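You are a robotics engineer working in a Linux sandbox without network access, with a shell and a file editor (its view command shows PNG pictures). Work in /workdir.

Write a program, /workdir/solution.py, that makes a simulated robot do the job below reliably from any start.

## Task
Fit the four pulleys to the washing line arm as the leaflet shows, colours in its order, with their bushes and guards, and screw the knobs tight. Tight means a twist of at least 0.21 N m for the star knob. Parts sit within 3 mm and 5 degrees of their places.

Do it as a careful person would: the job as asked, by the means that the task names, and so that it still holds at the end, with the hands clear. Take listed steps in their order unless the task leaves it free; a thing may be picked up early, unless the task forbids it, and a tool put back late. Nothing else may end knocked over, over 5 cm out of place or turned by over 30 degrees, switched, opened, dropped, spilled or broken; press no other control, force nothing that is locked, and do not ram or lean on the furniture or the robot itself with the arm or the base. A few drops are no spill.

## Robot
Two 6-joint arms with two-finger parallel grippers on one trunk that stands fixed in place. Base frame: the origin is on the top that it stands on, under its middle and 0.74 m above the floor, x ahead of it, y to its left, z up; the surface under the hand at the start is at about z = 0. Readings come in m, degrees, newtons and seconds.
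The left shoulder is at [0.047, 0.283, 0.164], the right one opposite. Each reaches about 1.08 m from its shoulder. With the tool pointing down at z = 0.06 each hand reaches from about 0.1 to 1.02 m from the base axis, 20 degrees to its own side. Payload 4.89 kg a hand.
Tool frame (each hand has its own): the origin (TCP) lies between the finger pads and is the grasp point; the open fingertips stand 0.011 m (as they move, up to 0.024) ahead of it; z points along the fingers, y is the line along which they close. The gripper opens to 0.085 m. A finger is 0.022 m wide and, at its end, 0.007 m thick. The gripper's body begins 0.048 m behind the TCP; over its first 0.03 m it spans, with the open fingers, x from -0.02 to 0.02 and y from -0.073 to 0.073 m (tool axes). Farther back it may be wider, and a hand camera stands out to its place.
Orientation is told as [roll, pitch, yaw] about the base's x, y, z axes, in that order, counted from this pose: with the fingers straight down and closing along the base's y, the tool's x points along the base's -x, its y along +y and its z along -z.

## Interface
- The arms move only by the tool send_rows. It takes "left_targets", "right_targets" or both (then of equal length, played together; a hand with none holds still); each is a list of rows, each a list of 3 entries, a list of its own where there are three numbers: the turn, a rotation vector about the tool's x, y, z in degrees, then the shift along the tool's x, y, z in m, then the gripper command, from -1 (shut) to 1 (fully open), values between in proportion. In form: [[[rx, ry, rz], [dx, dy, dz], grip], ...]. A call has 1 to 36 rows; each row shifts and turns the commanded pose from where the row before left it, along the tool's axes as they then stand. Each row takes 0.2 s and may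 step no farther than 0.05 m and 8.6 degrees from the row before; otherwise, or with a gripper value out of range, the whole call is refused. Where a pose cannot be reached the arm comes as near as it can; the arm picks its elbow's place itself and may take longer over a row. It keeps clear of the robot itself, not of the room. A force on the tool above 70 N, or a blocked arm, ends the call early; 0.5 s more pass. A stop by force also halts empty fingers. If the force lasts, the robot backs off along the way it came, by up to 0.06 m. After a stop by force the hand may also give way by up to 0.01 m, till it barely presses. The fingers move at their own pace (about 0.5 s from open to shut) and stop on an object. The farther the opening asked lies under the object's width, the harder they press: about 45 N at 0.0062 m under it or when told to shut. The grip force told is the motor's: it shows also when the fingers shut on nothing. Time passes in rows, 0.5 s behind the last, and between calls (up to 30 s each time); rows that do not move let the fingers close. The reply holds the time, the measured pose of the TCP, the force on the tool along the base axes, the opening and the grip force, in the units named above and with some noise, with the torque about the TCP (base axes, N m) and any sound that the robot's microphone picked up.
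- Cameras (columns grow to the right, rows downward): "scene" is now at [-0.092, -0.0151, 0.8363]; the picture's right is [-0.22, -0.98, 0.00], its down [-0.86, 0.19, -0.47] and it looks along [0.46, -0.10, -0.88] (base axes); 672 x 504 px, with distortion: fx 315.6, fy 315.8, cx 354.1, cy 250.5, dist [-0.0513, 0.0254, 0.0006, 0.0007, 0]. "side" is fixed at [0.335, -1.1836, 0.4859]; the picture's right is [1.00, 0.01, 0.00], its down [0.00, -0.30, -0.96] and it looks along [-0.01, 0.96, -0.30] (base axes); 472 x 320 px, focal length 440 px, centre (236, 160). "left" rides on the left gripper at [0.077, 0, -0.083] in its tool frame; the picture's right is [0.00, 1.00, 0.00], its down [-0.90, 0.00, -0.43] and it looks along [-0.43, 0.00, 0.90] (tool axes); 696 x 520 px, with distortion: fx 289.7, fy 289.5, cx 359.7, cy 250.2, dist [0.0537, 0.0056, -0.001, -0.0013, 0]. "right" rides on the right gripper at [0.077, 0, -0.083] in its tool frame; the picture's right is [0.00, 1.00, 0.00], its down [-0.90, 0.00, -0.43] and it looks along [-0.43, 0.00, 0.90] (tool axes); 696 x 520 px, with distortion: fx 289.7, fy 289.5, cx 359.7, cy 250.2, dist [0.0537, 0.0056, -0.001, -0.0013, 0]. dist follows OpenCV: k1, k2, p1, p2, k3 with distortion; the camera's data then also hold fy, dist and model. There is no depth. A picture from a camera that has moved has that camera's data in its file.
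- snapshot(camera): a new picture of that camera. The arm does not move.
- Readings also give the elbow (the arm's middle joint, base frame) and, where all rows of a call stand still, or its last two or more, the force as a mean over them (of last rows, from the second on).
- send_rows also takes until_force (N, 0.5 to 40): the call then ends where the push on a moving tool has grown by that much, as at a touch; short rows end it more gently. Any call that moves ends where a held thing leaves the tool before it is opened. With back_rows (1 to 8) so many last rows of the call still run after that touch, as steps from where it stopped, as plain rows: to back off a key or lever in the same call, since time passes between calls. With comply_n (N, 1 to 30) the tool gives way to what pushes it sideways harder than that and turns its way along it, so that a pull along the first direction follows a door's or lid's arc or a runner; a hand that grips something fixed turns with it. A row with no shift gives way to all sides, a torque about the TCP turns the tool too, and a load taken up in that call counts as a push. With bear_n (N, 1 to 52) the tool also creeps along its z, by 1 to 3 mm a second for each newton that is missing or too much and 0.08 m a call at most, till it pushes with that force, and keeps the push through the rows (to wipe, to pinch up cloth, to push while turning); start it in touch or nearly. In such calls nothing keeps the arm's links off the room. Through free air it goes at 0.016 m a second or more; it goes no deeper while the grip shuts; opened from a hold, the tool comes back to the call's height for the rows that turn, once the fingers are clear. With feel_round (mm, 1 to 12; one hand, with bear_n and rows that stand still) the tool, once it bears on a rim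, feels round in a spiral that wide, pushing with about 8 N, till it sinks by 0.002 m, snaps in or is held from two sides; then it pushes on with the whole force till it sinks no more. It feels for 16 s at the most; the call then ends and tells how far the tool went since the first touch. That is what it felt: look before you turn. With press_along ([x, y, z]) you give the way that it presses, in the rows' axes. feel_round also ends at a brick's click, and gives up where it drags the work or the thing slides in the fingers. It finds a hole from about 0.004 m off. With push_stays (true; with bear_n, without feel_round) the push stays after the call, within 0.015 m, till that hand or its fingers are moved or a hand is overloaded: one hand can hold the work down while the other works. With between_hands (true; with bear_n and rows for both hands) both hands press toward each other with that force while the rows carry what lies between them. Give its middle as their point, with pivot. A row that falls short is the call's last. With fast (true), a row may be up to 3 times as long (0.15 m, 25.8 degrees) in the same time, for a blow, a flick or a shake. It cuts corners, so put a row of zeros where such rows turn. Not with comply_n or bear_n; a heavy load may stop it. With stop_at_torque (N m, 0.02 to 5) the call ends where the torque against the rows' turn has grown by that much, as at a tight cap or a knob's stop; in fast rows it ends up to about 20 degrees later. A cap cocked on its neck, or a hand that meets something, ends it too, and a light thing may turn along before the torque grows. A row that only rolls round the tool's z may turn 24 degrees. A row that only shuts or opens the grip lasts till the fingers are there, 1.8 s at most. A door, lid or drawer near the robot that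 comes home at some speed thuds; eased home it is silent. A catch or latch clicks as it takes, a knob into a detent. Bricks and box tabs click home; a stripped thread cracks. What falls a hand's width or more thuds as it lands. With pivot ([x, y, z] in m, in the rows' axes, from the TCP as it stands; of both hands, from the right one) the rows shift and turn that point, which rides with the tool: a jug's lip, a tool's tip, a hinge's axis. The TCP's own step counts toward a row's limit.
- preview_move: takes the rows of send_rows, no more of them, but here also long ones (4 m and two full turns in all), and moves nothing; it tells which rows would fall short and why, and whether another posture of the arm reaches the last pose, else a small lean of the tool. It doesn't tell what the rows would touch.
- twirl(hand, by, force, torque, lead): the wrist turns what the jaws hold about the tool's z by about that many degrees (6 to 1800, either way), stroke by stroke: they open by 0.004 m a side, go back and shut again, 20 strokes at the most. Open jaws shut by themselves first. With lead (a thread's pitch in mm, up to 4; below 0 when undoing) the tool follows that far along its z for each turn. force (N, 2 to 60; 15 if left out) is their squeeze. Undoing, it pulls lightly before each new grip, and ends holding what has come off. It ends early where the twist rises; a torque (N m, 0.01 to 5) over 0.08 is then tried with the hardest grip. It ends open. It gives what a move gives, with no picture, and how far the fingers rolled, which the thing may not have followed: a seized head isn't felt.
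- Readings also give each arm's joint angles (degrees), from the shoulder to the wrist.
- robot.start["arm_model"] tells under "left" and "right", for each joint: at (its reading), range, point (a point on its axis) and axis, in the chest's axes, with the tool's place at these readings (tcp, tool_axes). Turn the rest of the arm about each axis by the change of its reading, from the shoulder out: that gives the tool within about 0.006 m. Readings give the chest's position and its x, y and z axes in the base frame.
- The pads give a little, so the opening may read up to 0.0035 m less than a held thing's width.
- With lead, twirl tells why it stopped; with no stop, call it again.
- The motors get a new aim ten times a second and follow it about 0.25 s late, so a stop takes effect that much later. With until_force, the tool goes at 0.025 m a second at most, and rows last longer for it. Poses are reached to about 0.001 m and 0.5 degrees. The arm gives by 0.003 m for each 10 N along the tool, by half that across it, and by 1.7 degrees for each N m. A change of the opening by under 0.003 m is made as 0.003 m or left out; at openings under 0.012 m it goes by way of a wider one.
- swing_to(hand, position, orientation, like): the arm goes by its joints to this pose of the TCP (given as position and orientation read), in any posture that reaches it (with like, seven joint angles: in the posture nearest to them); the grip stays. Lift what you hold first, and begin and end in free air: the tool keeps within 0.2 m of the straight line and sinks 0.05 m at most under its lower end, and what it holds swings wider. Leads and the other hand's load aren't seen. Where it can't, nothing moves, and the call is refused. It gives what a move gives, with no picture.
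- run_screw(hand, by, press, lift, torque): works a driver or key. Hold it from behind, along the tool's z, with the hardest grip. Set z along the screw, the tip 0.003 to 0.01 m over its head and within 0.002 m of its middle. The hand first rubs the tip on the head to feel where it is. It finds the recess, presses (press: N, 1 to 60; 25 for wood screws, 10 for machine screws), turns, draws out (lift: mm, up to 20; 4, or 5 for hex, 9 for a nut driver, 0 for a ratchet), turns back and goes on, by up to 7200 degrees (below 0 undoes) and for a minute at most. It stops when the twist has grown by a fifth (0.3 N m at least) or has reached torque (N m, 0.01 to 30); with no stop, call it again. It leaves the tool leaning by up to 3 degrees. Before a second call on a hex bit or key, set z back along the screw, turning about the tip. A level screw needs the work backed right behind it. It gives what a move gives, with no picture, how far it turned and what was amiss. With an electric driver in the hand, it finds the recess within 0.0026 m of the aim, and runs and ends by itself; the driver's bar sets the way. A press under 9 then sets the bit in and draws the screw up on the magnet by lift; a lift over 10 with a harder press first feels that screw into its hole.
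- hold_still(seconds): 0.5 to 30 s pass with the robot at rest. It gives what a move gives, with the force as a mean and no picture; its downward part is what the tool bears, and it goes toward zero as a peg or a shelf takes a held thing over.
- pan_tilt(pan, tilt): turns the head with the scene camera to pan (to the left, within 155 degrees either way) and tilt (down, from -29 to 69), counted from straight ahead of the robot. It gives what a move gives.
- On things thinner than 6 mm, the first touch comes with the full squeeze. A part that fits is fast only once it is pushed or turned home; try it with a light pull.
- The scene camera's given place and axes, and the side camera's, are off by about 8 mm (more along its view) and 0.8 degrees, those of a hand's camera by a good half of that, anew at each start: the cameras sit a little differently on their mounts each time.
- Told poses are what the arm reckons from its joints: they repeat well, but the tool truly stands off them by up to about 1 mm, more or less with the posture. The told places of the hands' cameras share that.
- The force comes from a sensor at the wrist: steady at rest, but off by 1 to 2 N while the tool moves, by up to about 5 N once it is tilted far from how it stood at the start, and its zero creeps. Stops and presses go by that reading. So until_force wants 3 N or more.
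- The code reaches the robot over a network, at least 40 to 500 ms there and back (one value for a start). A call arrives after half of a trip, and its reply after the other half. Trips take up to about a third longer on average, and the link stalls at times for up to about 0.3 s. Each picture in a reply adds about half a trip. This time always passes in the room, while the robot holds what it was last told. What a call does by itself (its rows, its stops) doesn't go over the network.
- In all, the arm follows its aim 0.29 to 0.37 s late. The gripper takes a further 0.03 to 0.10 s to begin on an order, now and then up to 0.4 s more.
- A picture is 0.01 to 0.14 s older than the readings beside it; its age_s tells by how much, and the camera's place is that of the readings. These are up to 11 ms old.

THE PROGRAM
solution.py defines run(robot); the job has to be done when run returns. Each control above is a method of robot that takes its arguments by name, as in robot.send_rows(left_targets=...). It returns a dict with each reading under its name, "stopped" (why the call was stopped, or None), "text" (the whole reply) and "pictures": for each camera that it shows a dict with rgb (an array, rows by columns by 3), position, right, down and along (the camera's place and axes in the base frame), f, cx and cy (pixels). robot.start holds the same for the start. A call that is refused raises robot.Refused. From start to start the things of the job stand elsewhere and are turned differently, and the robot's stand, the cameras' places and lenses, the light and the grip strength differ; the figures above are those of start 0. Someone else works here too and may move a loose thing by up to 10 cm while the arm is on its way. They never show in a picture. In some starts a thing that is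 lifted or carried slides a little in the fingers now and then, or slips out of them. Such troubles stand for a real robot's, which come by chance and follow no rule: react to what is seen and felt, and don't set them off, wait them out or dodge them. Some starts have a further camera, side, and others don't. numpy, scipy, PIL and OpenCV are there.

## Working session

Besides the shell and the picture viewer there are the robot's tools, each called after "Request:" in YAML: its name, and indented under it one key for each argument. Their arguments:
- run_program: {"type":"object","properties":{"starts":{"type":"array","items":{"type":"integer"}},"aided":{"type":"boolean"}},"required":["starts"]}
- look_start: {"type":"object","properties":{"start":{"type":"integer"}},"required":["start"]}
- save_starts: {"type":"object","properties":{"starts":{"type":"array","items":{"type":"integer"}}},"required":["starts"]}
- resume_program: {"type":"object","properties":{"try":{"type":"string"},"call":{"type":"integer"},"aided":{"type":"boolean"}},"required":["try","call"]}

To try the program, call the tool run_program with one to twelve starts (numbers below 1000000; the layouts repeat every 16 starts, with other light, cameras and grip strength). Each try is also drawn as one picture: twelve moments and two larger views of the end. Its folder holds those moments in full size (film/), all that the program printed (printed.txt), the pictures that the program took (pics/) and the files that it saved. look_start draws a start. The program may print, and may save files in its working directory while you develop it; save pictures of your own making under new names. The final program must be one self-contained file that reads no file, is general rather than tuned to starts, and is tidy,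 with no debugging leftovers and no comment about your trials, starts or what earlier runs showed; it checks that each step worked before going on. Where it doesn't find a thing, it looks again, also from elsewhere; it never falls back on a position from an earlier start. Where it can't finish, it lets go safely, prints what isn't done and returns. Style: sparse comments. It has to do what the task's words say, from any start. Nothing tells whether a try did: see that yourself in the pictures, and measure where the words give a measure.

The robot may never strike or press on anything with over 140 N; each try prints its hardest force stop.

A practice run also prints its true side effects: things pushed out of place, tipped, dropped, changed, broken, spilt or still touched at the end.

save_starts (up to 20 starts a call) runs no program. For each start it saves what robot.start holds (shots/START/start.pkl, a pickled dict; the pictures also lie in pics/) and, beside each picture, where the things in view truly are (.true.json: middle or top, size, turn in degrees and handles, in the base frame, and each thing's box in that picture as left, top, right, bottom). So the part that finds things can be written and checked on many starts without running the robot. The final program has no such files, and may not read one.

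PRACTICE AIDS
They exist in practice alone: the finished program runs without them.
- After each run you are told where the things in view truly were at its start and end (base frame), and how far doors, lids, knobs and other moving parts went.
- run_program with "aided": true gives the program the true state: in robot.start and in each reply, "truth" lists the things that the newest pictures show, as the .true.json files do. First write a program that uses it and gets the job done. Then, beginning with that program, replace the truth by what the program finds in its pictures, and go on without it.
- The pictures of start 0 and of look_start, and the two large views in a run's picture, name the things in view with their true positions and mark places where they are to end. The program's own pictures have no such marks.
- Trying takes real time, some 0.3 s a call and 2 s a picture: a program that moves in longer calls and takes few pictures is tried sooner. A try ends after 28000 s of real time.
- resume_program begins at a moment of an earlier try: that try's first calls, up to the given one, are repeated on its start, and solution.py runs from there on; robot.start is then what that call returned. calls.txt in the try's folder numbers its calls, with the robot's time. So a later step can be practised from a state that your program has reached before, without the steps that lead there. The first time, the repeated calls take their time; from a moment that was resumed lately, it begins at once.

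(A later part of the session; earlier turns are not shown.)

```bash
cd /workdir && ls && wc -l src/*.py && cat src/a_view.py src/b1_find.py
```

```text
att.py
bak
cal0.py
cal1.py
dev.py
ed.py
exp1.py
exp2.py
exp3.py
fake.py
fix0.npy
geo0.py
lay.pkl
lay.py
layplot.py
ld.py
lg.sh
lib0.py
m0.py
mont.py
pics
plan0.py
r0.py
r1.py
runs
s0.py
shots
solution.py
src
start0
t.py
v
  110 src/a_view.py
  134 src/b1_find.py
  277 src/b2_measure.py
  110 src/c_hand.py
  138 src/d_room.py
  394 src/e_job.py
 1163 total
"""Fits bushes, pulleys, guards and star knobs to the washing line arm."""
import itertools
from typing import NamedTuple

import cv2
import numpy as np
from scipy.ndimage import map_coordinates
from scipy.optimize import least_squares, minimize
from scipy.spatial.transform import Rotation as Rot

UP = np.array([0.0, 0.0, 1.0])
BAR_TOP, STUD_TOP, STUD_RADIUS, STUD_PITCH = 0.02, 0.066, 0.00375, 0.09
STUD_STEPS = STUD_PITCH * np.array([1.5, 0.5, -0.5, -1.5])


class Shape(NamedTuple):
    radius: float
    height: float
    held: float  # width between the pads
    tips: float  # height of the fingertips over the part's foot
    seat: float  # height of its foot once it is on the stud
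    rings: tuple  # round edges seen from above: (radius, height)
    drums: tuple  # its body, the widest piece first: (radius, lower end, upper end)

    def rest(self, axis):
        """The height of the foot when the part touches the table with its axis this way."""
        return max(r * np.hypot(*axis[:2]) - h * axis[2] for r, *ends in self.drums for h in ends)


BUSH = Shape(0.013, 0.022, 0.0135, 0.006, 0.0198, ((0.0042, 0.0218), (0.0068, 0.0215), (0.013, 0.0015)),
             ((0.013, 0.0, 0.002), (0.007, 0.002, 0.022)))
PULLEY = Shape(0.026, 0.017, 0.0515, 0.002, 0.0222, ((0.0072, 0.0161), (0.0259, 0.0166)),
               ((0.026, 0.0, 0.017),))
GUARD = Shape(0.0295, 0.016, 0.021, 0.0078, 0.037, ((0.0043, 0.0159), (0.0109, 0.0156), (0.0295, 0.0064)),
              ((0.0295, 0.0, 0.0064), (0.0109, 0.0064, 0.016)))
KNOB = Shape(0.016, 0.019, 0.03, 0.005, 0.0605, ((0.004, 0.0191), (0.0133, 0.0191)),
             ((0.0148, 0.005, 0.019), (0.008, 0.0, 0.005)))
SHAPES = {"bush": BUSH, "guard": GUARD, "knob": KNOB, "red": PULLEY, "green": PULLEY, "blue": PULLEY, "yellow": PULLEY}


def unit(v):
    return np.asarray(v, float) / np.linalg.norm(v)


def at(xy, z):
    return np.array([xy[0], xy[1], z], float)


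def heading(angle):
    return np.stack([np.cos(angle), np.sin(angle), np.zeros_like(angle)], -1)


def apart(a, b):
    return float(np.hypot(a[0] - b[0], a[1] - b[1]))


def vertex(a, b, c):
    """Offset of the peak of the parabola through three samples."""
    return 0.5 * (a - c) / np.minimum(a + c - 2 * b, -1e-9)


class View:
    """A picture with its camera; mount corrects the told place and turn."""

    def __init__(self, pic, mount=np.zeros(6), hidden=None):
        self.hidden = hidden
        self.rgb = np.ascontiguousarray(pic["rgb"], np.float32)
        self.told_p = np.array(pic["position"], float)
        self.told_R = Rot.from_matrix(np.array([pic["right"], pic["down"], pic["along"]]).T).as_matrix()
        self.K = np.array([[pic["f"], 0, pic["cx"]], [0, pic.get("fy", pic["f"]), pic["cy"]], [0, 0, 1.0]])
        self.dist = np.array(pic.get("dist", np.zeros(5)), float)
        self.remount(mount)

    def remount(self, mount):
        self.p = self.told_p + self.told_R @ mount[:3]
        self.R = self.told_R @ Rot.from_rotvec(mount[3:]).as_matrix()

    def project(self, points):
        q = (np.asarray(points) - self.p) @ self.R
        depth = np.maximum(q[..., 2], 1e-3)
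        x, y = np.clip(q[..., 0] / depth, -2, 2), np.clip(q[..., 1] / depth, -2, 2)
        k1, k2, p1, p2, k3 = self.dist
        r2 = x * x + y * y
        k = 1 + r2 * (k1 + r2 * (k2 + r2 * k3))
        u = x * k + 2 * p1 * x * y + p2 * (r2 + 2 * x * x)
        v = y * k + p1 * (r2 + 2 * y * y) + 2 * p2 * x * y
        return np.stack([u * self.K[0, 0] + self.K[0, 2], v * self.K[1, 1] + self.K[1, 2]], -1)

    def rays(self, uv):
        uv = np.asarray(uv, float).reshape(-1, 1, 2)
        n = cv2.undistortPointsIter(uv, self.K, self.dist, None, None, (3, 30, 1e-9)).reshape(-1, 2)
        return np.c_[n, np.ones(len(n))]

    def land(self, rays, z):
        d = rays @ self.R.T
        return self.p + d * ((z - self.p[2]) / d[:, 2])[:, None]

    def sample(self, points):
        """The colours at a grid of points, and which of them the picture shows."""
        uv = self.project(points).astype(np.float32)
        img = cv2.remap(self.rgb, uv[..., 0], uv[..., 1], cv2.INTER_CUBIC, borderMode=cv2.BORDER_REPLICATE)
        shown = (uv > 2).all(-1) & (uv < np.array(self.rgb.shape[1::-1]) - 3).all(-1)
        if self.hidden:
            shown &= ~self.hidden(self.p, points)
        return img.clip(0, 255), shown

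    def plan(self, corner, shape, z, res):
        """The plane at height z seen from above (rows along x)."""
        x, y = np.meshgrid(corner[0] + res * np.arange(shape[0]), corner[1] + res * np.arange(shape[1]), indexing="ij")
        return self.sample(np.dstack([x, y, np.full_like(x, z)]))


# ---------------------------------------------------------------- finding things

COLOURS = ("red", "green", "blue", "yellow")
AREA_CORNER, AREA_SIZE = np.array([-0.1, -0.85]), np.array([1.0, 1.7])
LEAFLET_WIDTH, LEAFLET_HEIGHT, LEAFLET_LEAN = 0.42, 0.297, np.radians(35)


def tones(img):
    """Log brightness, log red/green and log green/blue."""
    r, g, b = np.moveaxis(np.log(img + 12.0), -1, 0)
    return np.stack([(r + g) / 2, r - g, g - b], -1).astype(np.float32)


def wood_tone(t, valid):
    warm = valid & (t[..., 1] > 0.05) & (t[..., 2] > 0.22) & (t[..., 2] < 0.9) & (t[..., 0] > 4.2)
    return np.median(t[warm if warm.sum() > 50 else valid], axis=0)


def materials(t, wood):
    """Masks of what each pixel may show, judged against the wood."""
    light, rg, gb = np.moveaxis(t - wood, -1, 0)
    blue = (rg < -0.36) & (gb < -0.5) & (rg + gb < -1.0)
    green = (rg < -0.45) & (gb > -0.35)
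    grey = (rg < 0.2) & ~blue & ~green
    masks = {
        "red": (rg > 0.4) & (gb < 0.1),
        "green": green,
        "blue": blue,
        "yellow": (gb > 0.22) & (rg < 0.4) & (rg > -0.4),
        "guard": grey & (rg + gb < -0.25) & (light > -0.7),
        "knob": grey & (rg + gb < -0.15) & (light < -0.5),
    }
    masks["wood"] = ~np.any(list(masks.values()), axis=0)
    masks["bush"] = masks["yellow"]
    return masks


class Part:
    """A loose part; its score is 1 once a hand's camera has measured it."""

    def __init__(self, name, xy, score):
        self.name, self.shape, self.score, self.lobe = name, SHAPES[name], score, None
        self.place(at(xy, 0))

    def place(self, foot, axis=UP):
        self.foot, self.axis = foot, axis
        self.xy = (foot + self.shape.height / 2 * axis)[:2]
        self.top = foot[2] + self.shape.rest(-axis)
        self.standing = axis is UP


class TableMap:
    """One picture as a map of materials on the table."""

    def __init__(self, view, z=0.01, res=0.002, corner=AREA_CORNER, size=AREA_SIZE):
        self.view, self.res, self.corner = view, res, np.asarray(corner)
        img, self.valid = view.plan(corner, np.round(np.asarray(size) / res).astype(int), z, res)
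        t = tones(cv2.GaussianBlur(img, (0, 0), 0.7))
        self.wood = wood_tone(t, self.valid)
        self.masks = {k: (m & self.valid).astype(np.float32) for k, m in materials(t, self.wood).items()}

    def cell(self, xy):
        ij = np.round((np.asarray(xy)[:2] - self.corner) / self.res).astype(int)
        return tuple(np.clip(ij, 0, np.array(self.valid.shape) - 1))

    def bare(self, xy):
        i, j = self.cell(xy)
        return self.masks["wood"][max(i - 4, 0):i + 5, max(j - 4, 0):j + 5].mean() > 0.7

    def share(self, name, region, reach, angle=0.0):
        """For each cell, the share of a material in a region (a test on x, y) round it."""
        n = int(reach / self.res) + 1
        x, y = np.mgrid[-n:n + 1, -n:n + 1] * self.res
        c, s = np.cos(angle), np.sin(angle)
        kernel = region(c * x + s * y, c * y - s * x).astype(np.float32)
        return cv2.filter2D(self.masks[name], -1, kernel / kernel.sum(), borderType=cv2.BORDER_CONSTANT)

    def ring(self, name, inner, outer):
        return self.share(name, lambda x, y: (np.hypot(x, y) >= inner) & (np.hypot(x, y) <= outer), outer)

    def parts(self):
        """Whatever looks like a loose part."""
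        found = []
        for name in COLOURS + ("guard", "knob", "bush"):
            r = SHAPES[name].radius
            fill = self.ring(name, 0.2 * r, 0.95 * r)
            halo = self.ring(name, 1.15 * r + 0.005, 1.15 * r + 0.013)
            wood = self.ring("wood", 1.15 * r + 0.005, 1.15 * r + 0.013)
            score = cv2.GaussianBlur(fill - halo, (0, 0), 0.002 / self.res)
            top = score == cv2.dilate(score, np.ones((int(r / self.res) * 2 + 1,) * 2, np.uint8))
            for ij in np.argwhere(top & (score > 0.4) & (wood > 0.35)):
                value = min(score[tuple(ij)], 0.25 + 0.75 * wood[tuple(ij)])
                found.append(Part(name, self.corner + ij * self.res, float(value)))
        kept = []
        for part in sorted(found, key=lambda p: -p.score):
            if all(apart(part.xy, other.xy) > max(part.shape.radius, other.shape.radius) for other in kept):
                kept.append(part)
        return kept

    def best_fit(self, terms, angles):
        """Place, angle and score where the weighted shares (weight, material, region) sum highest."""
        best = (None, 0.0, -1.0)
        for angle in np.radians(angles):
            score = sum(w * self.share(name, region, 0.26, angle) for w, name, region in terms)
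            if score.max() > best[2]:
                ij = np.unravel_index(score.argmax(), score.shape)
                best = (self.corner + np.array(ij) * self.res, angle, float(score.max()))
        return best

    def fit(self, terms):
        rough = np.degrees(self.best_fit(terms, np.arange(-42, 43, 6))[1])
        return self.best_fit(terms, rough + np.arange(-4, 4.1, 1))

    def bar(self):
        return self.fit([(0.5, "guard", lambda x, y: (abs(x) < 0.017) & (abs(y) < 0.195)),
                         (0.4, "wood", lambda x, y: (abs(abs(x) - 0.035) < 0.012) & (abs(y) < 0.17)),
                         (0.1, "wood", lambda x, y: (abs(x) < 0.017) & (abs(abs(y) - 0.225) < 0.02))])

    def leaflet(self):
        """The middle of the leaflet's lower edge."""
        half = LEAFLET_WIDTH / 2
        return self.fit([(0.2, "guard", lambda x, y: (abs(x - 0.015) < 0.015) & (abs(y) < half)),
                         (0.3, "guard", lambda x, y: (abs(x - 0.1) < 0.05) & (abs(y) < half - 0.04)),
                         (0.35, "wood", lambda x, y: (abs(x + 0.015) < 0.015) & (abs(y) < half)),
                         (0.15, "wood", lambda x, y: (abs(x - 0.015) < 0.015) & (abs(abs(y) - half - 0.02) < 0.02))])

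    def left_edge(self):
        """The y at which the table top ends on the left."""
        rows = slice(self.cell((0.35, 0))[0], self.cell((0.65, 0))[0])
        first = self.cell((0, 0.47))[1]
        wooden = cv2.blur(self.masks["wood"][rows], (3, 1)).mean(0)[first:] > 0.4
        return 0.47 + self.res * np.argmin(np.r_[wooden, False])
```

```bash
cd /workdir && cat src/b2_measure.py
```

```text
def leaflet_point(leaflet, right, up):
    """A point on the sheet, counted from the middle of its lower edge."""
    back = heading(leaflet[1])
    slope = back * np.sin(LEAFLET_LEAN) + UP * np.cos(LEAFLET_LEAN)
    return at(leaflet[0], 0.01) + np.multiply.outer(right, np.cross(back, UP)) + np.multiply.outer(up, slope)


def read_colours(view, leaflet):
    """The colours of the row of pulleys drawn in step 3, from the wall plate on."""
    res = 0.0005
    img, shown = view.sample(leaflet_point(leaflet, *np.meshgrid(np.arange(-0.04, 0.14, res), np.arange(0.14, 0.235, res))))
    if shown.mean() < 0.3:
        return None
    t = tones(cv2.GaussianBlur(img, (0, 0), 1.5))
    _, rg, gb = np.moveaxis(t - np.median(t[shown], axis=0), -1, 0)
    inks = {"red": (rg > 0.3) & (gb < 0.25), "green": (rg < -0.2) & (gb > -0.1),
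            "blue": (gb < -0.18) & (rg < -0.05), "yellow": (gb > 0.35) & (abs(rg - 0.15) < 0.25)}
    blobs = []
    for name, ink in inks.items():
        wide = cv2.morphologyEx((ink & shown).astype(np.uint8), cv2.MORPH_CLOSE, np.ones((5, 5), np.uint8))
        wide = cv2.morphologyEx(wide, cv2.MORPH_OPEN, np.ones((7, 13), np.uint8))  # drops the arrows
        blobs.append([(*(c * res), name) for c in cv2.connectedComponentsWithStats(wide)[3][1:]])
    best, order = 0.004, None
    for row in map(sorted, itertools.product(*blobs)):
        steps = np.diff([b[:2] for b in row], axis=0)
        uneven = abs(steps - steps.mean(0)).max()
        if 0.012 < steps[:, 0].mean() < 0.027 and abs(steps[:, 1].mean()) < 0.008 and uneven < best:
            best, order = uneven, [b[2] for b in row]
    return order


# ---------------------------------------------------------------- measuring

def grain_matches(views, centre, res, search):
    """Rays to the same bits of wood grain in pairs of views."""
    half, shape = 15, (int(0.44 / res), int(0.6 / res))
    corner = centre - res * np.array(shape) / 2
    grain, usable = [], []
    for view in views:
        img, shown = view.plan(corner, shape, 0.0, res)
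        t = tones(cv2.GaussianBlur(img, (0, 0), 0.8))
        wood = (materials(t, wood_tone(t, shown))["wood"] & shown).astype(np.float32)
        grain.append(t[..., 0] - cv2.GaussianBlur(t[..., 0], (0, 0), 3))
        usable.append(cv2.blur(wood, (2 * half + 11,) * 2) > 0.995)
    edge, matches = half + search, []
    for a, b in itertools.combinations(range(len(views)), 2):
        rows = []
        both = (usable[a] & usable[b])[edge:-edge:half + 5, edge:-edge:half + 5]
        for i, j in edge + (half + 5) * np.argwhere(both):
            m = cv2.matchTemplate(grain[b][i - edge:i + edge + 1, j - edge:j + edge + 1],
                                  grain[a][i - half:i + half + 1, j - half:j + half + 1], cv2.TM_CCOEFF_NORMED)
            k, l = np.unravel_index(m.argmax(), m.shape)
            if m[k, l] > 0.5 and 0 < min(k, l) and max(k, l) < 2 * search:
                cuts = np.array([m[k - 1:k + 2, l], m[k, l - 1:l + 2]])
                moved = np.array([k, l]) - search + vertex(*cuts.T)
                sharp = np.maximum(cuts @ [-1, 2, -1], 1e-6)
                rows.append([i, j, i + moved[0], j + moved[1], *np.sqrt(sharp / sharp.max())])
        if rows:
            rows = np.array(rows)
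            spots = [np.c_[corner + res * rows[:, c:c + 2], np.zeros(len(rows))] for c in (0, 2)]
            matches.append((views[a], views[a].rays(views[a].project(spots[0])),
                            views[b], views[b].rays(views[b].project(spots[1])), rows[:, 4:]))
    return matches


def calibrate(views, centre):
    """How a hand camera truly sits on its mount, or None."""
    def misfit(mount):
        for view in views:
            view.remount(mount)
        gaps = [((a.land(ra, 0) - b.land(rb, 0))[:, :2] * weight).ravel() for a, ra, b, rb, weight in matches]
        return np.concatenate(gaps + [0.03 * mount]) * 1000

    mount = np.zeros(6)
    for view in views:
        view.remount(mount)
    for res, search, scales in ((0.0012, 24, (5, 1)), (0.0008, 5, (0.5, 0.2))):
        matches = grain_matches(views, centre, res, search)
        if len(matches) < len(views):
            return None
        for scale in scales:
            mount = least_squares(misfit, mount, loss="cauchy", f_scale=scale, x_scale=0.005).x
    left = abs(misfit(mount))
    return mount if len(left) > 200 and np.median(left) < 0.35 else None


def stud_map(view, corner, shape, res):
    """For each place, how much the picture looks as if a stud stood there."""
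    i, j = np.indices(shape)
    across = np.dstack([view.p[1] - corner[1] - res * j, corner[0] + res * i - view.p[0]])
    far = np.linalg.norm(across, axis=2) + 1e-9
    across /= far[..., None]
    sides = np.zeros((2,) + shape)
    for band in np.linspace(BAR_TOP + 0.002, STUD_TOP - 0.004, 12).reshape(3, 4):
        plans = [view.plan(corner, shape, z, res) for z in band]
        mean = cv2.GaussianBlur(np.mean([np.log(img + 12) for img, _ in plans], axis=0), (0, 0), 0.8)
        gx, gy = np.gradient(mean, axis=(0, 1))
        edge = np.linalg.norm(gx * across[..., :1] + gy * across[..., 1:], axis=2)
        other = np.linalg.norm(gy * across[..., :1] - gx * across[..., 1:], axis=2)
        edge = (edge ** 2 / (edge ** 2 + 9 * other ** 2 + 0.03 ** 2) * np.all([s for _, s in plans], axis=0)).astype(np.float32)
        for side, r in zip(sides, (-STUD_RADIUS / res, STUD_RADIUS / res)):
            side += cv2.remap(edge, (j + r * across[..., 1]).astype(np.float32),
                              (i + r * across[..., 0]).astype(np.float32), cv2.INTER_LINEAR) / 3
    return sides.min(0) * (far > 0.04)


def stud_bearing(view, xy):
    """The direction across the line of sight, and how far along it the stud lies from xy."""
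    across = np.cross(UP, unit(at(xy, 0) - at(view.p, 0)))
    u, z = np.linspace(-0.007, 0.007, 71), np.linspace(BAR_TOP + 0.003, STUD_TOP - 0.005, 60)
    img, shown = view.sample(at(xy, 0) + u[None, :, None] * across + z[:, None, None] * UP)
    if not shown.all() or not 0.04 < apart(view.p, xy) < 0.2:
        return None
    smooth = cv2.GaussianBlur(np.log(img + 12), (0, 0), sigmaX=1, sigmaY=3)
    edge = np.sqrt(np.linalg.norm(np.gradient(smooth, axis=1), axis=2)).mean(0)
    peaks = [first + edge[first:first + 17].argmax() for first in (8, 46)]
    low, high = [u[k] + (u[1] - u[0]) * np.clip(vertex(*edge[k - 1:k + 2]), -1, 1) for k in peaks]
    return (across[:2], (low + high) / 2) if abs(high - low - 2 * STUD_RADIUS) < 0.0009 else None


def find_studs(views, centre, angle):
    """The places of the four studs near a rough place and angle of the bar, or None."""
    res = 0.0006
    half = abs(heading(angle + np.pi / 2)[:2]) * (STUD_STEPS[0] + 0.012) + 0.045
    corner, shape = centre - half, tuple((2 * half / res).astype(int))
    votes = cv2.dilate(sum(stud_map(v, corner, shape, res) for v in views).astype(np.float32), np.ones((3, 3), np.uint8))
    best, studs = 0.0, None
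    for turn in angle + np.radians(np.arange(-5, 5.1, 0.25)):
        row = np.outer(STUD_STEPS, heading(turn + np.pi / 2)[:2])
        total = sum(np.sqrt(cv2.warpAffine(votes, np.array([[1, 0, -d[1]], [0, 1, -d[0]]]), shape[::-1])) for d in row / res)
        if total.max() > best:
            best, studs = total.max(), corner + res * np.array(np.unravel_index(total.argmax(), shape)) + row
    if studs is None:
        return None
    for stud in list(studs) * 2:
        seen = [b for b in (stud_bearing(v, stud) for v in views) if b]
        if len(seen) < 2 or np.linalg.svd(np.array([b[0] for b in seen]))[1][1] < 0.35:
            return None
        across, off = map(np.array, zip(*seen))
        stud += least_squares(lambda d: across @ d - 1000 * off, [0, 0], loss="soft_l1", f_scale=0.1).x / 1000
    spacing = np.linalg.norm(np.diff(studs, axis=0), axis=1)
    straight = abs(np.diff(studs, 2, axis=0)).max() < 0.002
    return studs if straight and abs(spacing - STUD_PITCH).max() < 0.0015 else None


def plate_first(views, studs):
    """The studs in order from the wall plate."""
    def plate_share(row):
        out = at(unit(row[0] - row[-1]), 0)
        side, z = np.meshgrid(np.r_[-0.038:-0.025:6j, 0.025:0.038:6j], np.linspace(0.03, 0.07, 12))
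        points = at(row[0], 0) + 0.078 * out + side[..., None] * np.cross(UP, out) + z[..., None] * UP
        pale = []
        for view in views:
            img, shown = view.sample(points)
            whole = tones(view.rgb[::4, ::4])
            pale.extend(materials(tones(img), wood_tone(whole, np.ones(whole.shape[:2], bool)))["guard"][shown])
        return np.mean(pale) if pale else 0.5

    return max((studs, studs[::-1]), key=plate_share)


class RingFit:
    """Scores poses of a round part by the edges that a picture shows along its rings."""

    def __init__(self, view, shape, blur=0.9):
        self.view, self.shape = view, shape
        gv, gu = np.gradient(cv2.GaussianBlur(np.sqrt(view.rgb), (0, 0), blur), axis=(0, 1))
        uu, vv, uv = (gu * gu).sum(2), (gv * gv).sum(2), (gu * gv).sum(2)
        power = uu + vv + 1e-9
        self.field = np.dstack([uu - vv, 2 * uv]) / (power + 0.27 / blur * np.sqrt(power))[..., None]

    def rings(self, feet, axis):
        """Scores by ring and by place of the part's foot."""
        feet = np.atleast_2d(feet)
        e1 = unit(np.cross(axis, [0.53, 0.85, 0.01]))
        turn = heading(np.linspace(0, 2 * np.pi, 48, endpoint=False))
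        circle = turn[:, :1] * e1 + turn[:, 1:2] * np.cross(axis, e1)
        scores = []
        for radius, height in self.shape.rings:
            uv = self.view.project(feet[:, None] + height * axis + radius * circle)
            du, dv = np.moveaxis(np.roll(uv, 1, 1) - np.roll(uv, -1, 1), -1, 0)
            f = [map_coordinates(self.field[..., c], [uv[..., 1], uv[..., 0]], order=1) for c in (0, 1)]
            scores.append(((f[0] * (dv * dv - du * du) - 2 * f[1] * du * dv) / (du * du + dv * dv + 1e-12)).mean(1))
        return np.array(scores)

    def score(self, feet, axis=UP):
        return self.rings(feet, axis).mean(0)

    def slide(self, foot, reach, axis=UP):
        """The best place at the same height within reach, and its score."""
        for span, n in ((reach, int(reach / 0.0005)), (0.0005, 5)):
            x, y = np.mgrid[-n:n + 1, -n:n + 1].reshape(2, -1) * span / n
            feet = foot + np.c_[x, y, 0 * x]
            scores = self.score(feet, axis)
            foot = feet[scores.argmax()]
        return foot, float(scores.max())

    def rise(self, xy, lowest, highest):
        """The best place on a stud between two heights, and the score of its outer ring."""
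        across = np.cross(UP, unit(at(xy, 0) - at(self.view.p, 0)))
        feet = np.array([at(xy, z) + d * across for z in np.arange(lowest, highest, 0.0003) for d in np.linspace(-0.0015, 0.0015, 11)])
        rings = self.rings(feet, UP)
        best = (rings.mean(0) + rings[-1]).argmax()
        return feet[best], float(rings[-1, best])

    def swing(self, foot, R):
        """Foot, swing (degrees) and score of a part between fingers with axes R, held as it was taken or not."""
        def axis(angle):
            return R @ (np.sin(np.radians(angle)), 0, -np.cos(np.radians(angle)))

        steady, score = self.slide(foot, 0.0015, axis(0))
        best = (steady, 0.0, score + 0.06)
        x, z = np.mgrid[-0.008:0.0081:0.0005, -0.003:0.012:0.001].reshape(2, -1)
        middles = steady + self.shape.height * 0.7 * axis(0) + np.c_[x, 0 * x, z] @ R.T
        for angle in range(-24, 25, 3):
            feet = middles - self.shape.height * 0.7 * axis(angle)
            scores = self.score(feet, axis(angle))
            if scores.max() > best[2]:
                best = (feet[scores.argmax()], float(angle), float(scores.max()))
        return best

    def outline(self, feet, axis):
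        """Scores by place of the foot, from every edge that would show with the axis this way."""
        shape, feet = self.shape, np.atleast_2d(feet)
        centre, step = feet.mean(0), shape.radius / 7
        eye = unit(self.view.p - centre)
        e1 = unit(np.cross(axis, eye + 1e-6))
        points, ways = [], []
        for radius, *ends in shape.drums + ((shape.rings[0][0], 0, shape.height),):
            turn = heading(np.arange(0, 2 * np.pi, step / radius))
            circle = turn[:, :1] * e1 + turn[:, 1:2] * np.cross(axis, e1)
            line = np.outer(np.arange(ends[0] + step / 2, ends[1], step), axis)
            points += [h * axis + radius * circle for h in ends] + [line + radius * e1, line - radius * e1]
            ways += [np.cross(axis, circle)] * 2 + [0 * line + axis] * 2
        points, ways = np.concatenate(points), np.concatenate(ways)
        sight = points[:, None] + np.outer(np.linspace(0.0005, 0.03, 30), eye)
        h = sight @ axis
        r2 = (sight ** 2).sum(2) - h ** 2
        shown = ~np.any([(r2 < (r - 0.0003) ** 2) & (low < h) & (h < high) for r, low, high in shape.drums], axis=(0, 2))
        uv = self.view.project(centre + points[shown])
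        du, dv = (self.view.project(centre + points[shown] + 0.001 * ways[shown]) - uv).T
        grid = (uv + (self.view.project(feet) - self.view.project(centre))[:, None]).astype(np.float32)
        f = cv2.remap(self.field, grid[..., 0], grid[..., 1], cv2.INTER_LINEAR)
        length = np.hypot(du, dv) + 1e-9
        return ((f[..., 0] * (dv * dv - du * du) - 2 * f[..., 1] * du * dv) / length).sum(1) / length.max() / 60


def find_attitude(views, part):
    """Foot, axis and score of a part that may lie any way up, on the table or on something low."""
    shape, half = part.shape, part.shape.height / 2
    coarse, fine = ([RingFit(view, shape, blur) for view in views] for blur in (2.0, 0.9))
    grid = at(part.xy, 0) + np.mgrid[-0.018:0.0181:0.0015, -0.018:0.0181:0.0015, 0:1].reshape(3, -1).T
    tries = []
    for tilt, lift in itertools.product(np.radians(np.arange(0, 181, 15)), (0, 0.018)):
        for turn in np.linspace(0, 2 * np.pi, int(24 * np.sin(tilt)) + 1, endpoint=False):
            axis = np.sin(tilt) * heading(turn) + np.cos(tilt) * UP
            feet = grid + at(-half * axis, shape.rest(axis) + lift)
            scores = sum(fit.outline(feet, axis) for fit in coarse)
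            tries.append((scores.max(), np.r_[feet[scores.argmax()] + half * axis, shape.radius * axis]))

    def misfit(x):
        return -np.mean([fit.outline(x[:3] - half * unit(x[3:]), unit(x[3:])) for fit in fine])

    best = min((minimize(misfit, x, method="Nelder-Mead", options={"initial_simplex": x + 0.0015 * np.eye(7, 6, -1), "maxfev": 200})
                for _, x in sorted(tries, key=lambda t: -t[0])[:6]), key=lambda result: result.fun)
    return best.x[:3] - half * unit(best.x[3:]), unit(best.x[3:]), -best.fun


def lobe_angle(view, foot):
    """The direction of one of a knob's six lobes, in degrees."""
    away = np.arctan2(foot[1] - view.p[1], foot[0] - view.p[0])
    angles = away + np.radians(np.arange(-90, 90, 2.0))
    img, _ = view.sample(foot + 0.0175 * UP + np.linspace(0.0138, 0.016, 6)[:, None, None] * heading(angles))
    dark = -tones(img)[..., 0].mean(0)
    return np.degrees(np.angle(np.sum((dark - dark.mean()) * np.exp(6j * angles)))) / 6
```

```bash
cd /workdir && cat src/c_hand.py src/d_room.py
```

```text
# ---------------------------------------------------------------- moving

FULL_OPEN = 0.085
CAMERA_AT = np.array([0.077, 0.0, -0.083])
FAST, SLOW, CREEP = 0.045, 0.012, 0.003  # metres a row


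def axes(angles):
    return Rot.from_euler("xyz", angles, degrees=True).as_matrix() @ np.diag([-1.0, 1.0, -1.0])


def pose(p, yaw=0.0, pitch=0.0, roll=0.0):
    return np.array([p[0], p[1], p[2], roll, pitch, yaw], float)


def shifted(q, d):
    return np.r_[q[:3] + d, q[3:]]


def tip_reach(width):
    """How far the fingertips stand ahead of the TCP at this opening."""
    return np.sqrt(0.05715 ** 2 - (width / 2 - 0.006) ** 2) - 0.033


class Hand:
    """One arm. A pose is (x, y, z, roll, pitch, yaw); a path is a list of (pose, step)."""

    def __init__(self, robot, name):
        self.robot, self.name = robot, name
        self.base = np.add(robot.start["arm_model"][name]["point"][0], robot.start["chest position"])
        self.side = np.sign(self.base[1])
        self.mount = np.zeros(6)
        self.studs = None
        self.opening = FULL_OPEN
        self.aim = np.r_[robot.start[name + "_position"], robot.start[name + "_orientation"]]
        self.read(robot.start)

    def read(self, reply, follow=False):
        self.reply = reply
        self.now = np.r_[reply[self.name + "_position"], reply[self.name + "_orientation"]]
        joints = reply[self.name + "_joint angles"]
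        self.now[5] += 360 * np.round((self.side * (joints[6] - joints[0]) - self.now[5]) / 360)
        self.width = reply[self.name + "_grip_width"]
        off = abs(self.now - self.aim)
        arrived = not reply["stopped"] and off[:3].max() < 0.008 and off[3:].max() < 2.5
        if follow or not arrived:
            self.aim = np.r_[self.now[:3], (self.now if follow or off[3:].max() > 1 else self.aim)[3:]]
        return arrived

    def rows(self, path, turn):
        rows, poses, last = [], [], self.aim
        grip = float(np.clip(2 * self.opening / FULL_OPEN - 1, -1, 1))
        for goal, step in path:
            change = goal - last
            n = int(np.ceil(max(1, np.linalg.norm(change[:3]) / step, abs(change[3:]).sum() / turn)))
            for q in np.linspace(last, goal, n + 1)[1:]:
                R = axes(last[3:])
                spin = Rot.from_matrix(R.T @ axes(q[3:])).as_rotvec(degrees=True)
                rows.append([spin.tolist(), (R.T @ (q[:3] - last[:3])).tolist(), grip])
                poses.append(q)
                last = q
        return rows, poses

    def move(self, path, opening=None, settle=0, turn=8.0, **options):
        """Plays the path; tells whether the tool got to its end."""
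        if opening is not None:
            self.opening = opening
        end = path[-1][0] if path else self.aim
        rows, poses = self.rows(list(path) + [(end, FAST)] * settle, turn)
        for i in range(0, len(rows), 36):
            reply = self.robot.send_rows(**{self.name + "_targets": rows[i:i + 36]}, **options)
            self.aim = poses[i:i + 36][-1].copy()
            if not self.read(reply, follow="bear_n" in options):
                return False
        return True

    def grip(self, opening):
        self.move([], opening, settle=1)
        return self.width

    def roll(self, yaw, opening, lead=0.0, **options):
        """Sets the fingers, then rolls the upright tool to this yaw along a thread of this lead."""
        end = shifted(np.r_[self.aim[:5], yaw], lead * (yaw - self.aim[5]) / 360 * UP)
        return self.move([(self.aim, FAST), (end, FAST)], opening, turn=23.5, **options)

    def holds(self):
        return self.opening == 0 and self.width > 0.005

    def to_tool(self, point):
        return (point - self.now[:3]) @ axes(self.now[3:])

    def from_tool(self, point):
        return self.now[:3] + axes(self.now[3:]) @ point

    def look(self):
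        pic = dict(self.robot.snapshot(camera=self.name)["pictures"][self.name])
        pic["position"] = self.from_tool(CAMERA_AT)
        tcp, R, width = self.now[:3], axes(self.now[3:]), self.width

        def behind_fingers(eye, points):
            start, ray = (eye - tcp) @ R, (points - eye) @ R
            share = (0.013 - start[0]) / np.minimum(ray[..., 0], -1e-6)
            y, z = abs(start[1] + share * ray[..., 1]), start[2] + share * ray[..., 2]
            depth = tip_reach(width) + 0.004 - z
            gap = (y < 0.33 * width - 0.004) & (z > -0.03)
            return (share < 1) & (depth > 0) & (y < width / 2 + 0.014 + 0.8 * depth) & ~gap

        return View(pic, self.mount, behind_fingers)


# ---------------------------------------------------------------- keeping clear

UPPER_ARM, FOREARM, WRIST_OFFSET, WRIST_LINK, TOOL_LENGTH = 0.425, 0.392, 0.134, 0.1, 0.242
CARRY_HEIGHT, TRAVEL_MARGIN = 0.135, 0.015
HAND_BALLS = np.array([  # tool x, y, z and radius
    [0.086, -0.033, -0.104, 0.024], [0.086, 0.0, -0.104, 0.024], [0.086, 0.033, -0.104, 0.024],
    [0.055, 0.0, -0.12, 0.02], [-0.042, 0.0, -0.107, 0.024], [0.0, -0.045, -0.085, 0.026], [0.0, 0.0, -0.07, 0.024],
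    [0.0, 0.045, -0.085, 0.026], [0.0, 0.0, -0.125, 0.044], [0.0, 0.0, -0.165, 0.044], [0.0, 0.0, -0.205, 0.046],
    [0.0, 0.0, -0.255, 0.055]])
FINGER_BALLS = np.array([  # the same, counted from the inner edge of a fingertip
    [-0.007, 0.0035, -0.004, 0.005], [0.0, 0.0035, -0.004, 0.005], [0.007, 0.0035, -0.004, 0.005],
    [-0.005, 0.003, -0.015, 0.007], [0.005, 0.003, -0.015, 0.007], [0.0, 0.002, -0.03, 0.013], [0.0, 0.014, -0.055, 0.02]])
MOVING_BALLS = len(HAND_BALLS) + 2 * len(FINGER_BALLS) + 1


def arm_balls(base, poses, width):
    """The arm as balls (centres by pose, radii), and how far it keeps from its limits and from itself."""
    poses = np.atleast_2d(poses)
    R, side = axes(poses[:, 3:]), np.sign(base[1])
    finger = FINGER_BALLS + [0, width / 2, tip_reach(width), 0]
    tool = np.r_[finger, finger * [1, -1, 1, 1], HAND_BALLS]
    wrist = poses[:, :3] - TOOL_LENGTH * R[..., 2]
    dx, dy, _ = (wrist - base).T
    turn = np.arctan2(dy, dx) + side * np.arcsin(np.minimum(1, WRIST_OFFSET / np.hypot(dx, dy)))
    ahead, left = heading(turn), heading(turn + np.pi / 2)
    link = np.cross(R[..., 2], left)
    upright = np.linalg.norm(link, axis=1)
    link /= upright[:, None] + 1e-9
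    inward = -side * WRIST_OFFSET * left
    end = wrist - WRIST_LINK * link - inward
    out, up = ((end - base) * ahead).sum(1), end[:, 2] - base[2]
    span = np.hypot(out, up)
    fold = (UPPER_ARM ** 2 + span ** 2 - FOREARM ** 2) / (2 * UPPER_ARM * span)
    lift = (np.arctan2(up, out) + np.arccos(fold.clip(-1, 1)))[:, None]
    elbow = base + UPPER_ARM * (np.cos(lift) * ahead + np.sin(lift) * UP)
    links = np.concatenate([[end + inward], np.linspace(end, elbow, 6), np.linspace(elbow, base, 7) + inward])
    centres = np.concatenate([poses[:, None, :3] + tool[:, :3] @ R.swapaxes(1, 2), links.swapaxes(0, 1)], 1)
    radii = np.r_[tool[:, 3], 0.06, 0.06, [0.05] * 4, 0.08, 0.08, [0.06] * 5, 0.08]

    own = np.linalg.norm(centres[:, :MOVING_BALLS, None] - centres[:, None, -7:], axis=3)
    own = (own - radii[:MOVING_BALLS, None] - radii[-7:]).min((1, 2))
    rough = np.radians(poses[:, 5]) - turn
    roll = np.arctan2(-(link * R[..., 1]).sum(1), -(link * R[..., 0]).sum(1))
    roll += 2 * np.pi * np.round((rough - roll) / (2 * np.pi))
    slack = [own, span - 0.14, 0.79 - span, np.hypot(dx, dy) - 0.17, 0.2 * (upright - 0.4), 0.3 * (2.98 - abs(roll))]
    return centres, radii, np.min(slack, axis=0)


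def duration(a, b):
    """Rows that it takes from one pose to another."""
    return max(np.linalg.norm((b - a)[:3]) / FAST, abs(b - a)[3:].sum() / 8)


class Room:
    """What is known to stand on and round the table."""

    def __init__(self, hands):
        self.hands = hands
        self.studs = self.leaflet = None
        self.left_wall = 0.85
        self.loose = []
        self.stacks = [[] for _ in range(4)]

    def fixtures(self):
        """Upright cylinders (x, y, radius, top) and boxes (middle, half size, axes)."""
        posts = [(0, 0, 0.056, 0.04), (0, 0, 0.046, 0.09)]
        for hand in self.hands:
            posts += [(*hand.base[:2], 0.076, 0.05), (*hand.base[:2], 0.066, 0.24)]
        for stud, stack in zip(self.studs, self.stacks):
            posts += [(*stud, STUD_RADIUS, STUD_TOP)]
            posts += [(*stud, s.radius, s.seat + s.height) for s in map(SHAPES.get, stack)]
        out = at(unit(self.studs[0] - self.studs[-1]), 0)
        along = np.c_[out, np.cross(UP, out), UP]
        sheet = Rot.from_euler("yz", [LEAFLET_LEAN, self.leaflet[1]]).as_matrix()
        boxes = [((-0.025, 0, 0.102), (0.097, 0.027, 0.013), np.eye(3)),
                 ((-0.095, 0, 0.5), (0.022, 0.022, 0.4), Rot.from_euler("y", -0.2).as_matrix()),
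                 (at(self.studs.mean(0), 0), (0.21, 0.017, BAR_TOP), along),
                 (at(self.studs[0], 0) + 0.079 * out, (0.003, 0.045, 0.081), along),
                 (at(self.studs[0], 0) + 0.066 * out, (0.012, 0.003, 0.05), along),
                 (leaflet_point(self.leaflet, 0, LEAFLET_HEIGHT / 2) + 0.05 * sheet[:, 0],
                  (0.055, LEAFLET_WIDTH / 2 + 0.005, LEAFLET_HEIGHT / 2 + 0.005), sheet)]
        return posts, boxes

    def distance(self, points, hands=(), parts=()):
        """From each point to the nearest fixture, or to one of these arms or loose parts."""
        posts, boxes = self.fixtures()
        x, y, radius, top = np.array(posts + [(*p.xy, p.shape.radius + 0.001, p.top) for p in parts]).T
        side, above = np.hypot(points[..., :1] - x, points[..., 1:2] - y) - radius, points[..., 2:] - top
        gaps = [(np.hypot(side.clip(0), above.clip(0)) + np.maximum(side, above).clip(None, 0)).min(-1)]
        for middle, half, R in boxes:
            over = abs((points - middle) @ R) - half
            gaps.append(np.linalg.norm(over.clip(0), axis=-1) + over.max(-1).clip(None, 0))
        for hand in hands:
            centres, radii, _ = arm_balls(hand.base, hand.now, hand.width)
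            gaps.append((np.linalg.norm(points[..., None, :] - centres[0, radii > 0.01], axis=-1) - radii[radii > 0.01]).min(-1))
        return np.min(gaps + [self.left_wall - points[..., 1], self.leaflet[0][0] + 0.23 - points[..., 0]], axis=0)

    def clearance(self, hand, poses, width, but=None, laden=False):
        """For each pose, the least gap round the arm; the part named by but doesn't count."""
        centres, radii, slack = arm_balls(hand.base, poses, width)
        centres, radii = centres[:, :-2], radii[:-2]  # the shoulder sits on its base
        if laden:
            centres, radii = np.concatenate([centres, np.atleast_2d(poses)[:, None, :3]], 1), np.r_[radii, 0.034]
        others = [h for h in self.hands if h is not hand]
        gaps = self.distance(centres, others, [p for p in self.loose if p is not but]) - radii
        over_table = (centres[..., 2] - radii)[:, radii > 0.015]
        return np.min([slack, gaps.min(1), over_table.min(1)], axis=0)

    def shows(self, view, xy):
        """Whether this spot of the table lies open to the camera."""
        spots = at(xy, 0.01) + 0.012 * heading(np.arange(4) * np.pi / 2)
        sight = np.linspace(at(xy, 0.01), view.p, 80)
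        arms = [h for h in self.hands if np.linalg.norm(h.now[:3] - view.p) > 0.15]
        return view.sample(spots[None])[1].all() and self.distance(sight[sight[:, 2] < 0.7], arms).min() > 0.002

    def route(self, hand, goal, laden=False):
        """Poses that lead the hand to the goal through free air, or None."""
        def gaps(poses):
            return self.clearance(hand, poses, max(hand.width, hand.opening), laden=laden)

        def free(a, b):
            return gaps(np.linspace(a, b, int(2 * duration(a, b)) + 2)).min() > margin

        start = hand.aim
        margin = min(TRAVEL_MARGIN, gaps([start, goal]).min() - 0.002)
        if free(start, goal):
            return [goal]
        random = np.random.default_rng(0)
        vias = start + (goal - start) * random.uniform(-0.3, 1.3, (120, 4)).clip(0, 1)[:, [0, 0, 1, 2, 2, 3]]
        vias[:, :3] += random.uniform((-0.15, -0.15, 0), (0.3, 0.15, 0.2), (120, 3)) * random.uniform(0.2, 1, (120, 1))
        vias = vias[gaps(vias) > margin]
        ways = itertools.product([v for v in vias if free(start, v)], [v for v in vias if free(v, goal)])
        for a, b in sorted(ways, key=lambda w: duration(start, w[0]) + duration(*w) + duration(w[1], goal))[:400]:
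            if free(a, b):
                return [a, b, goal]
        return None
```

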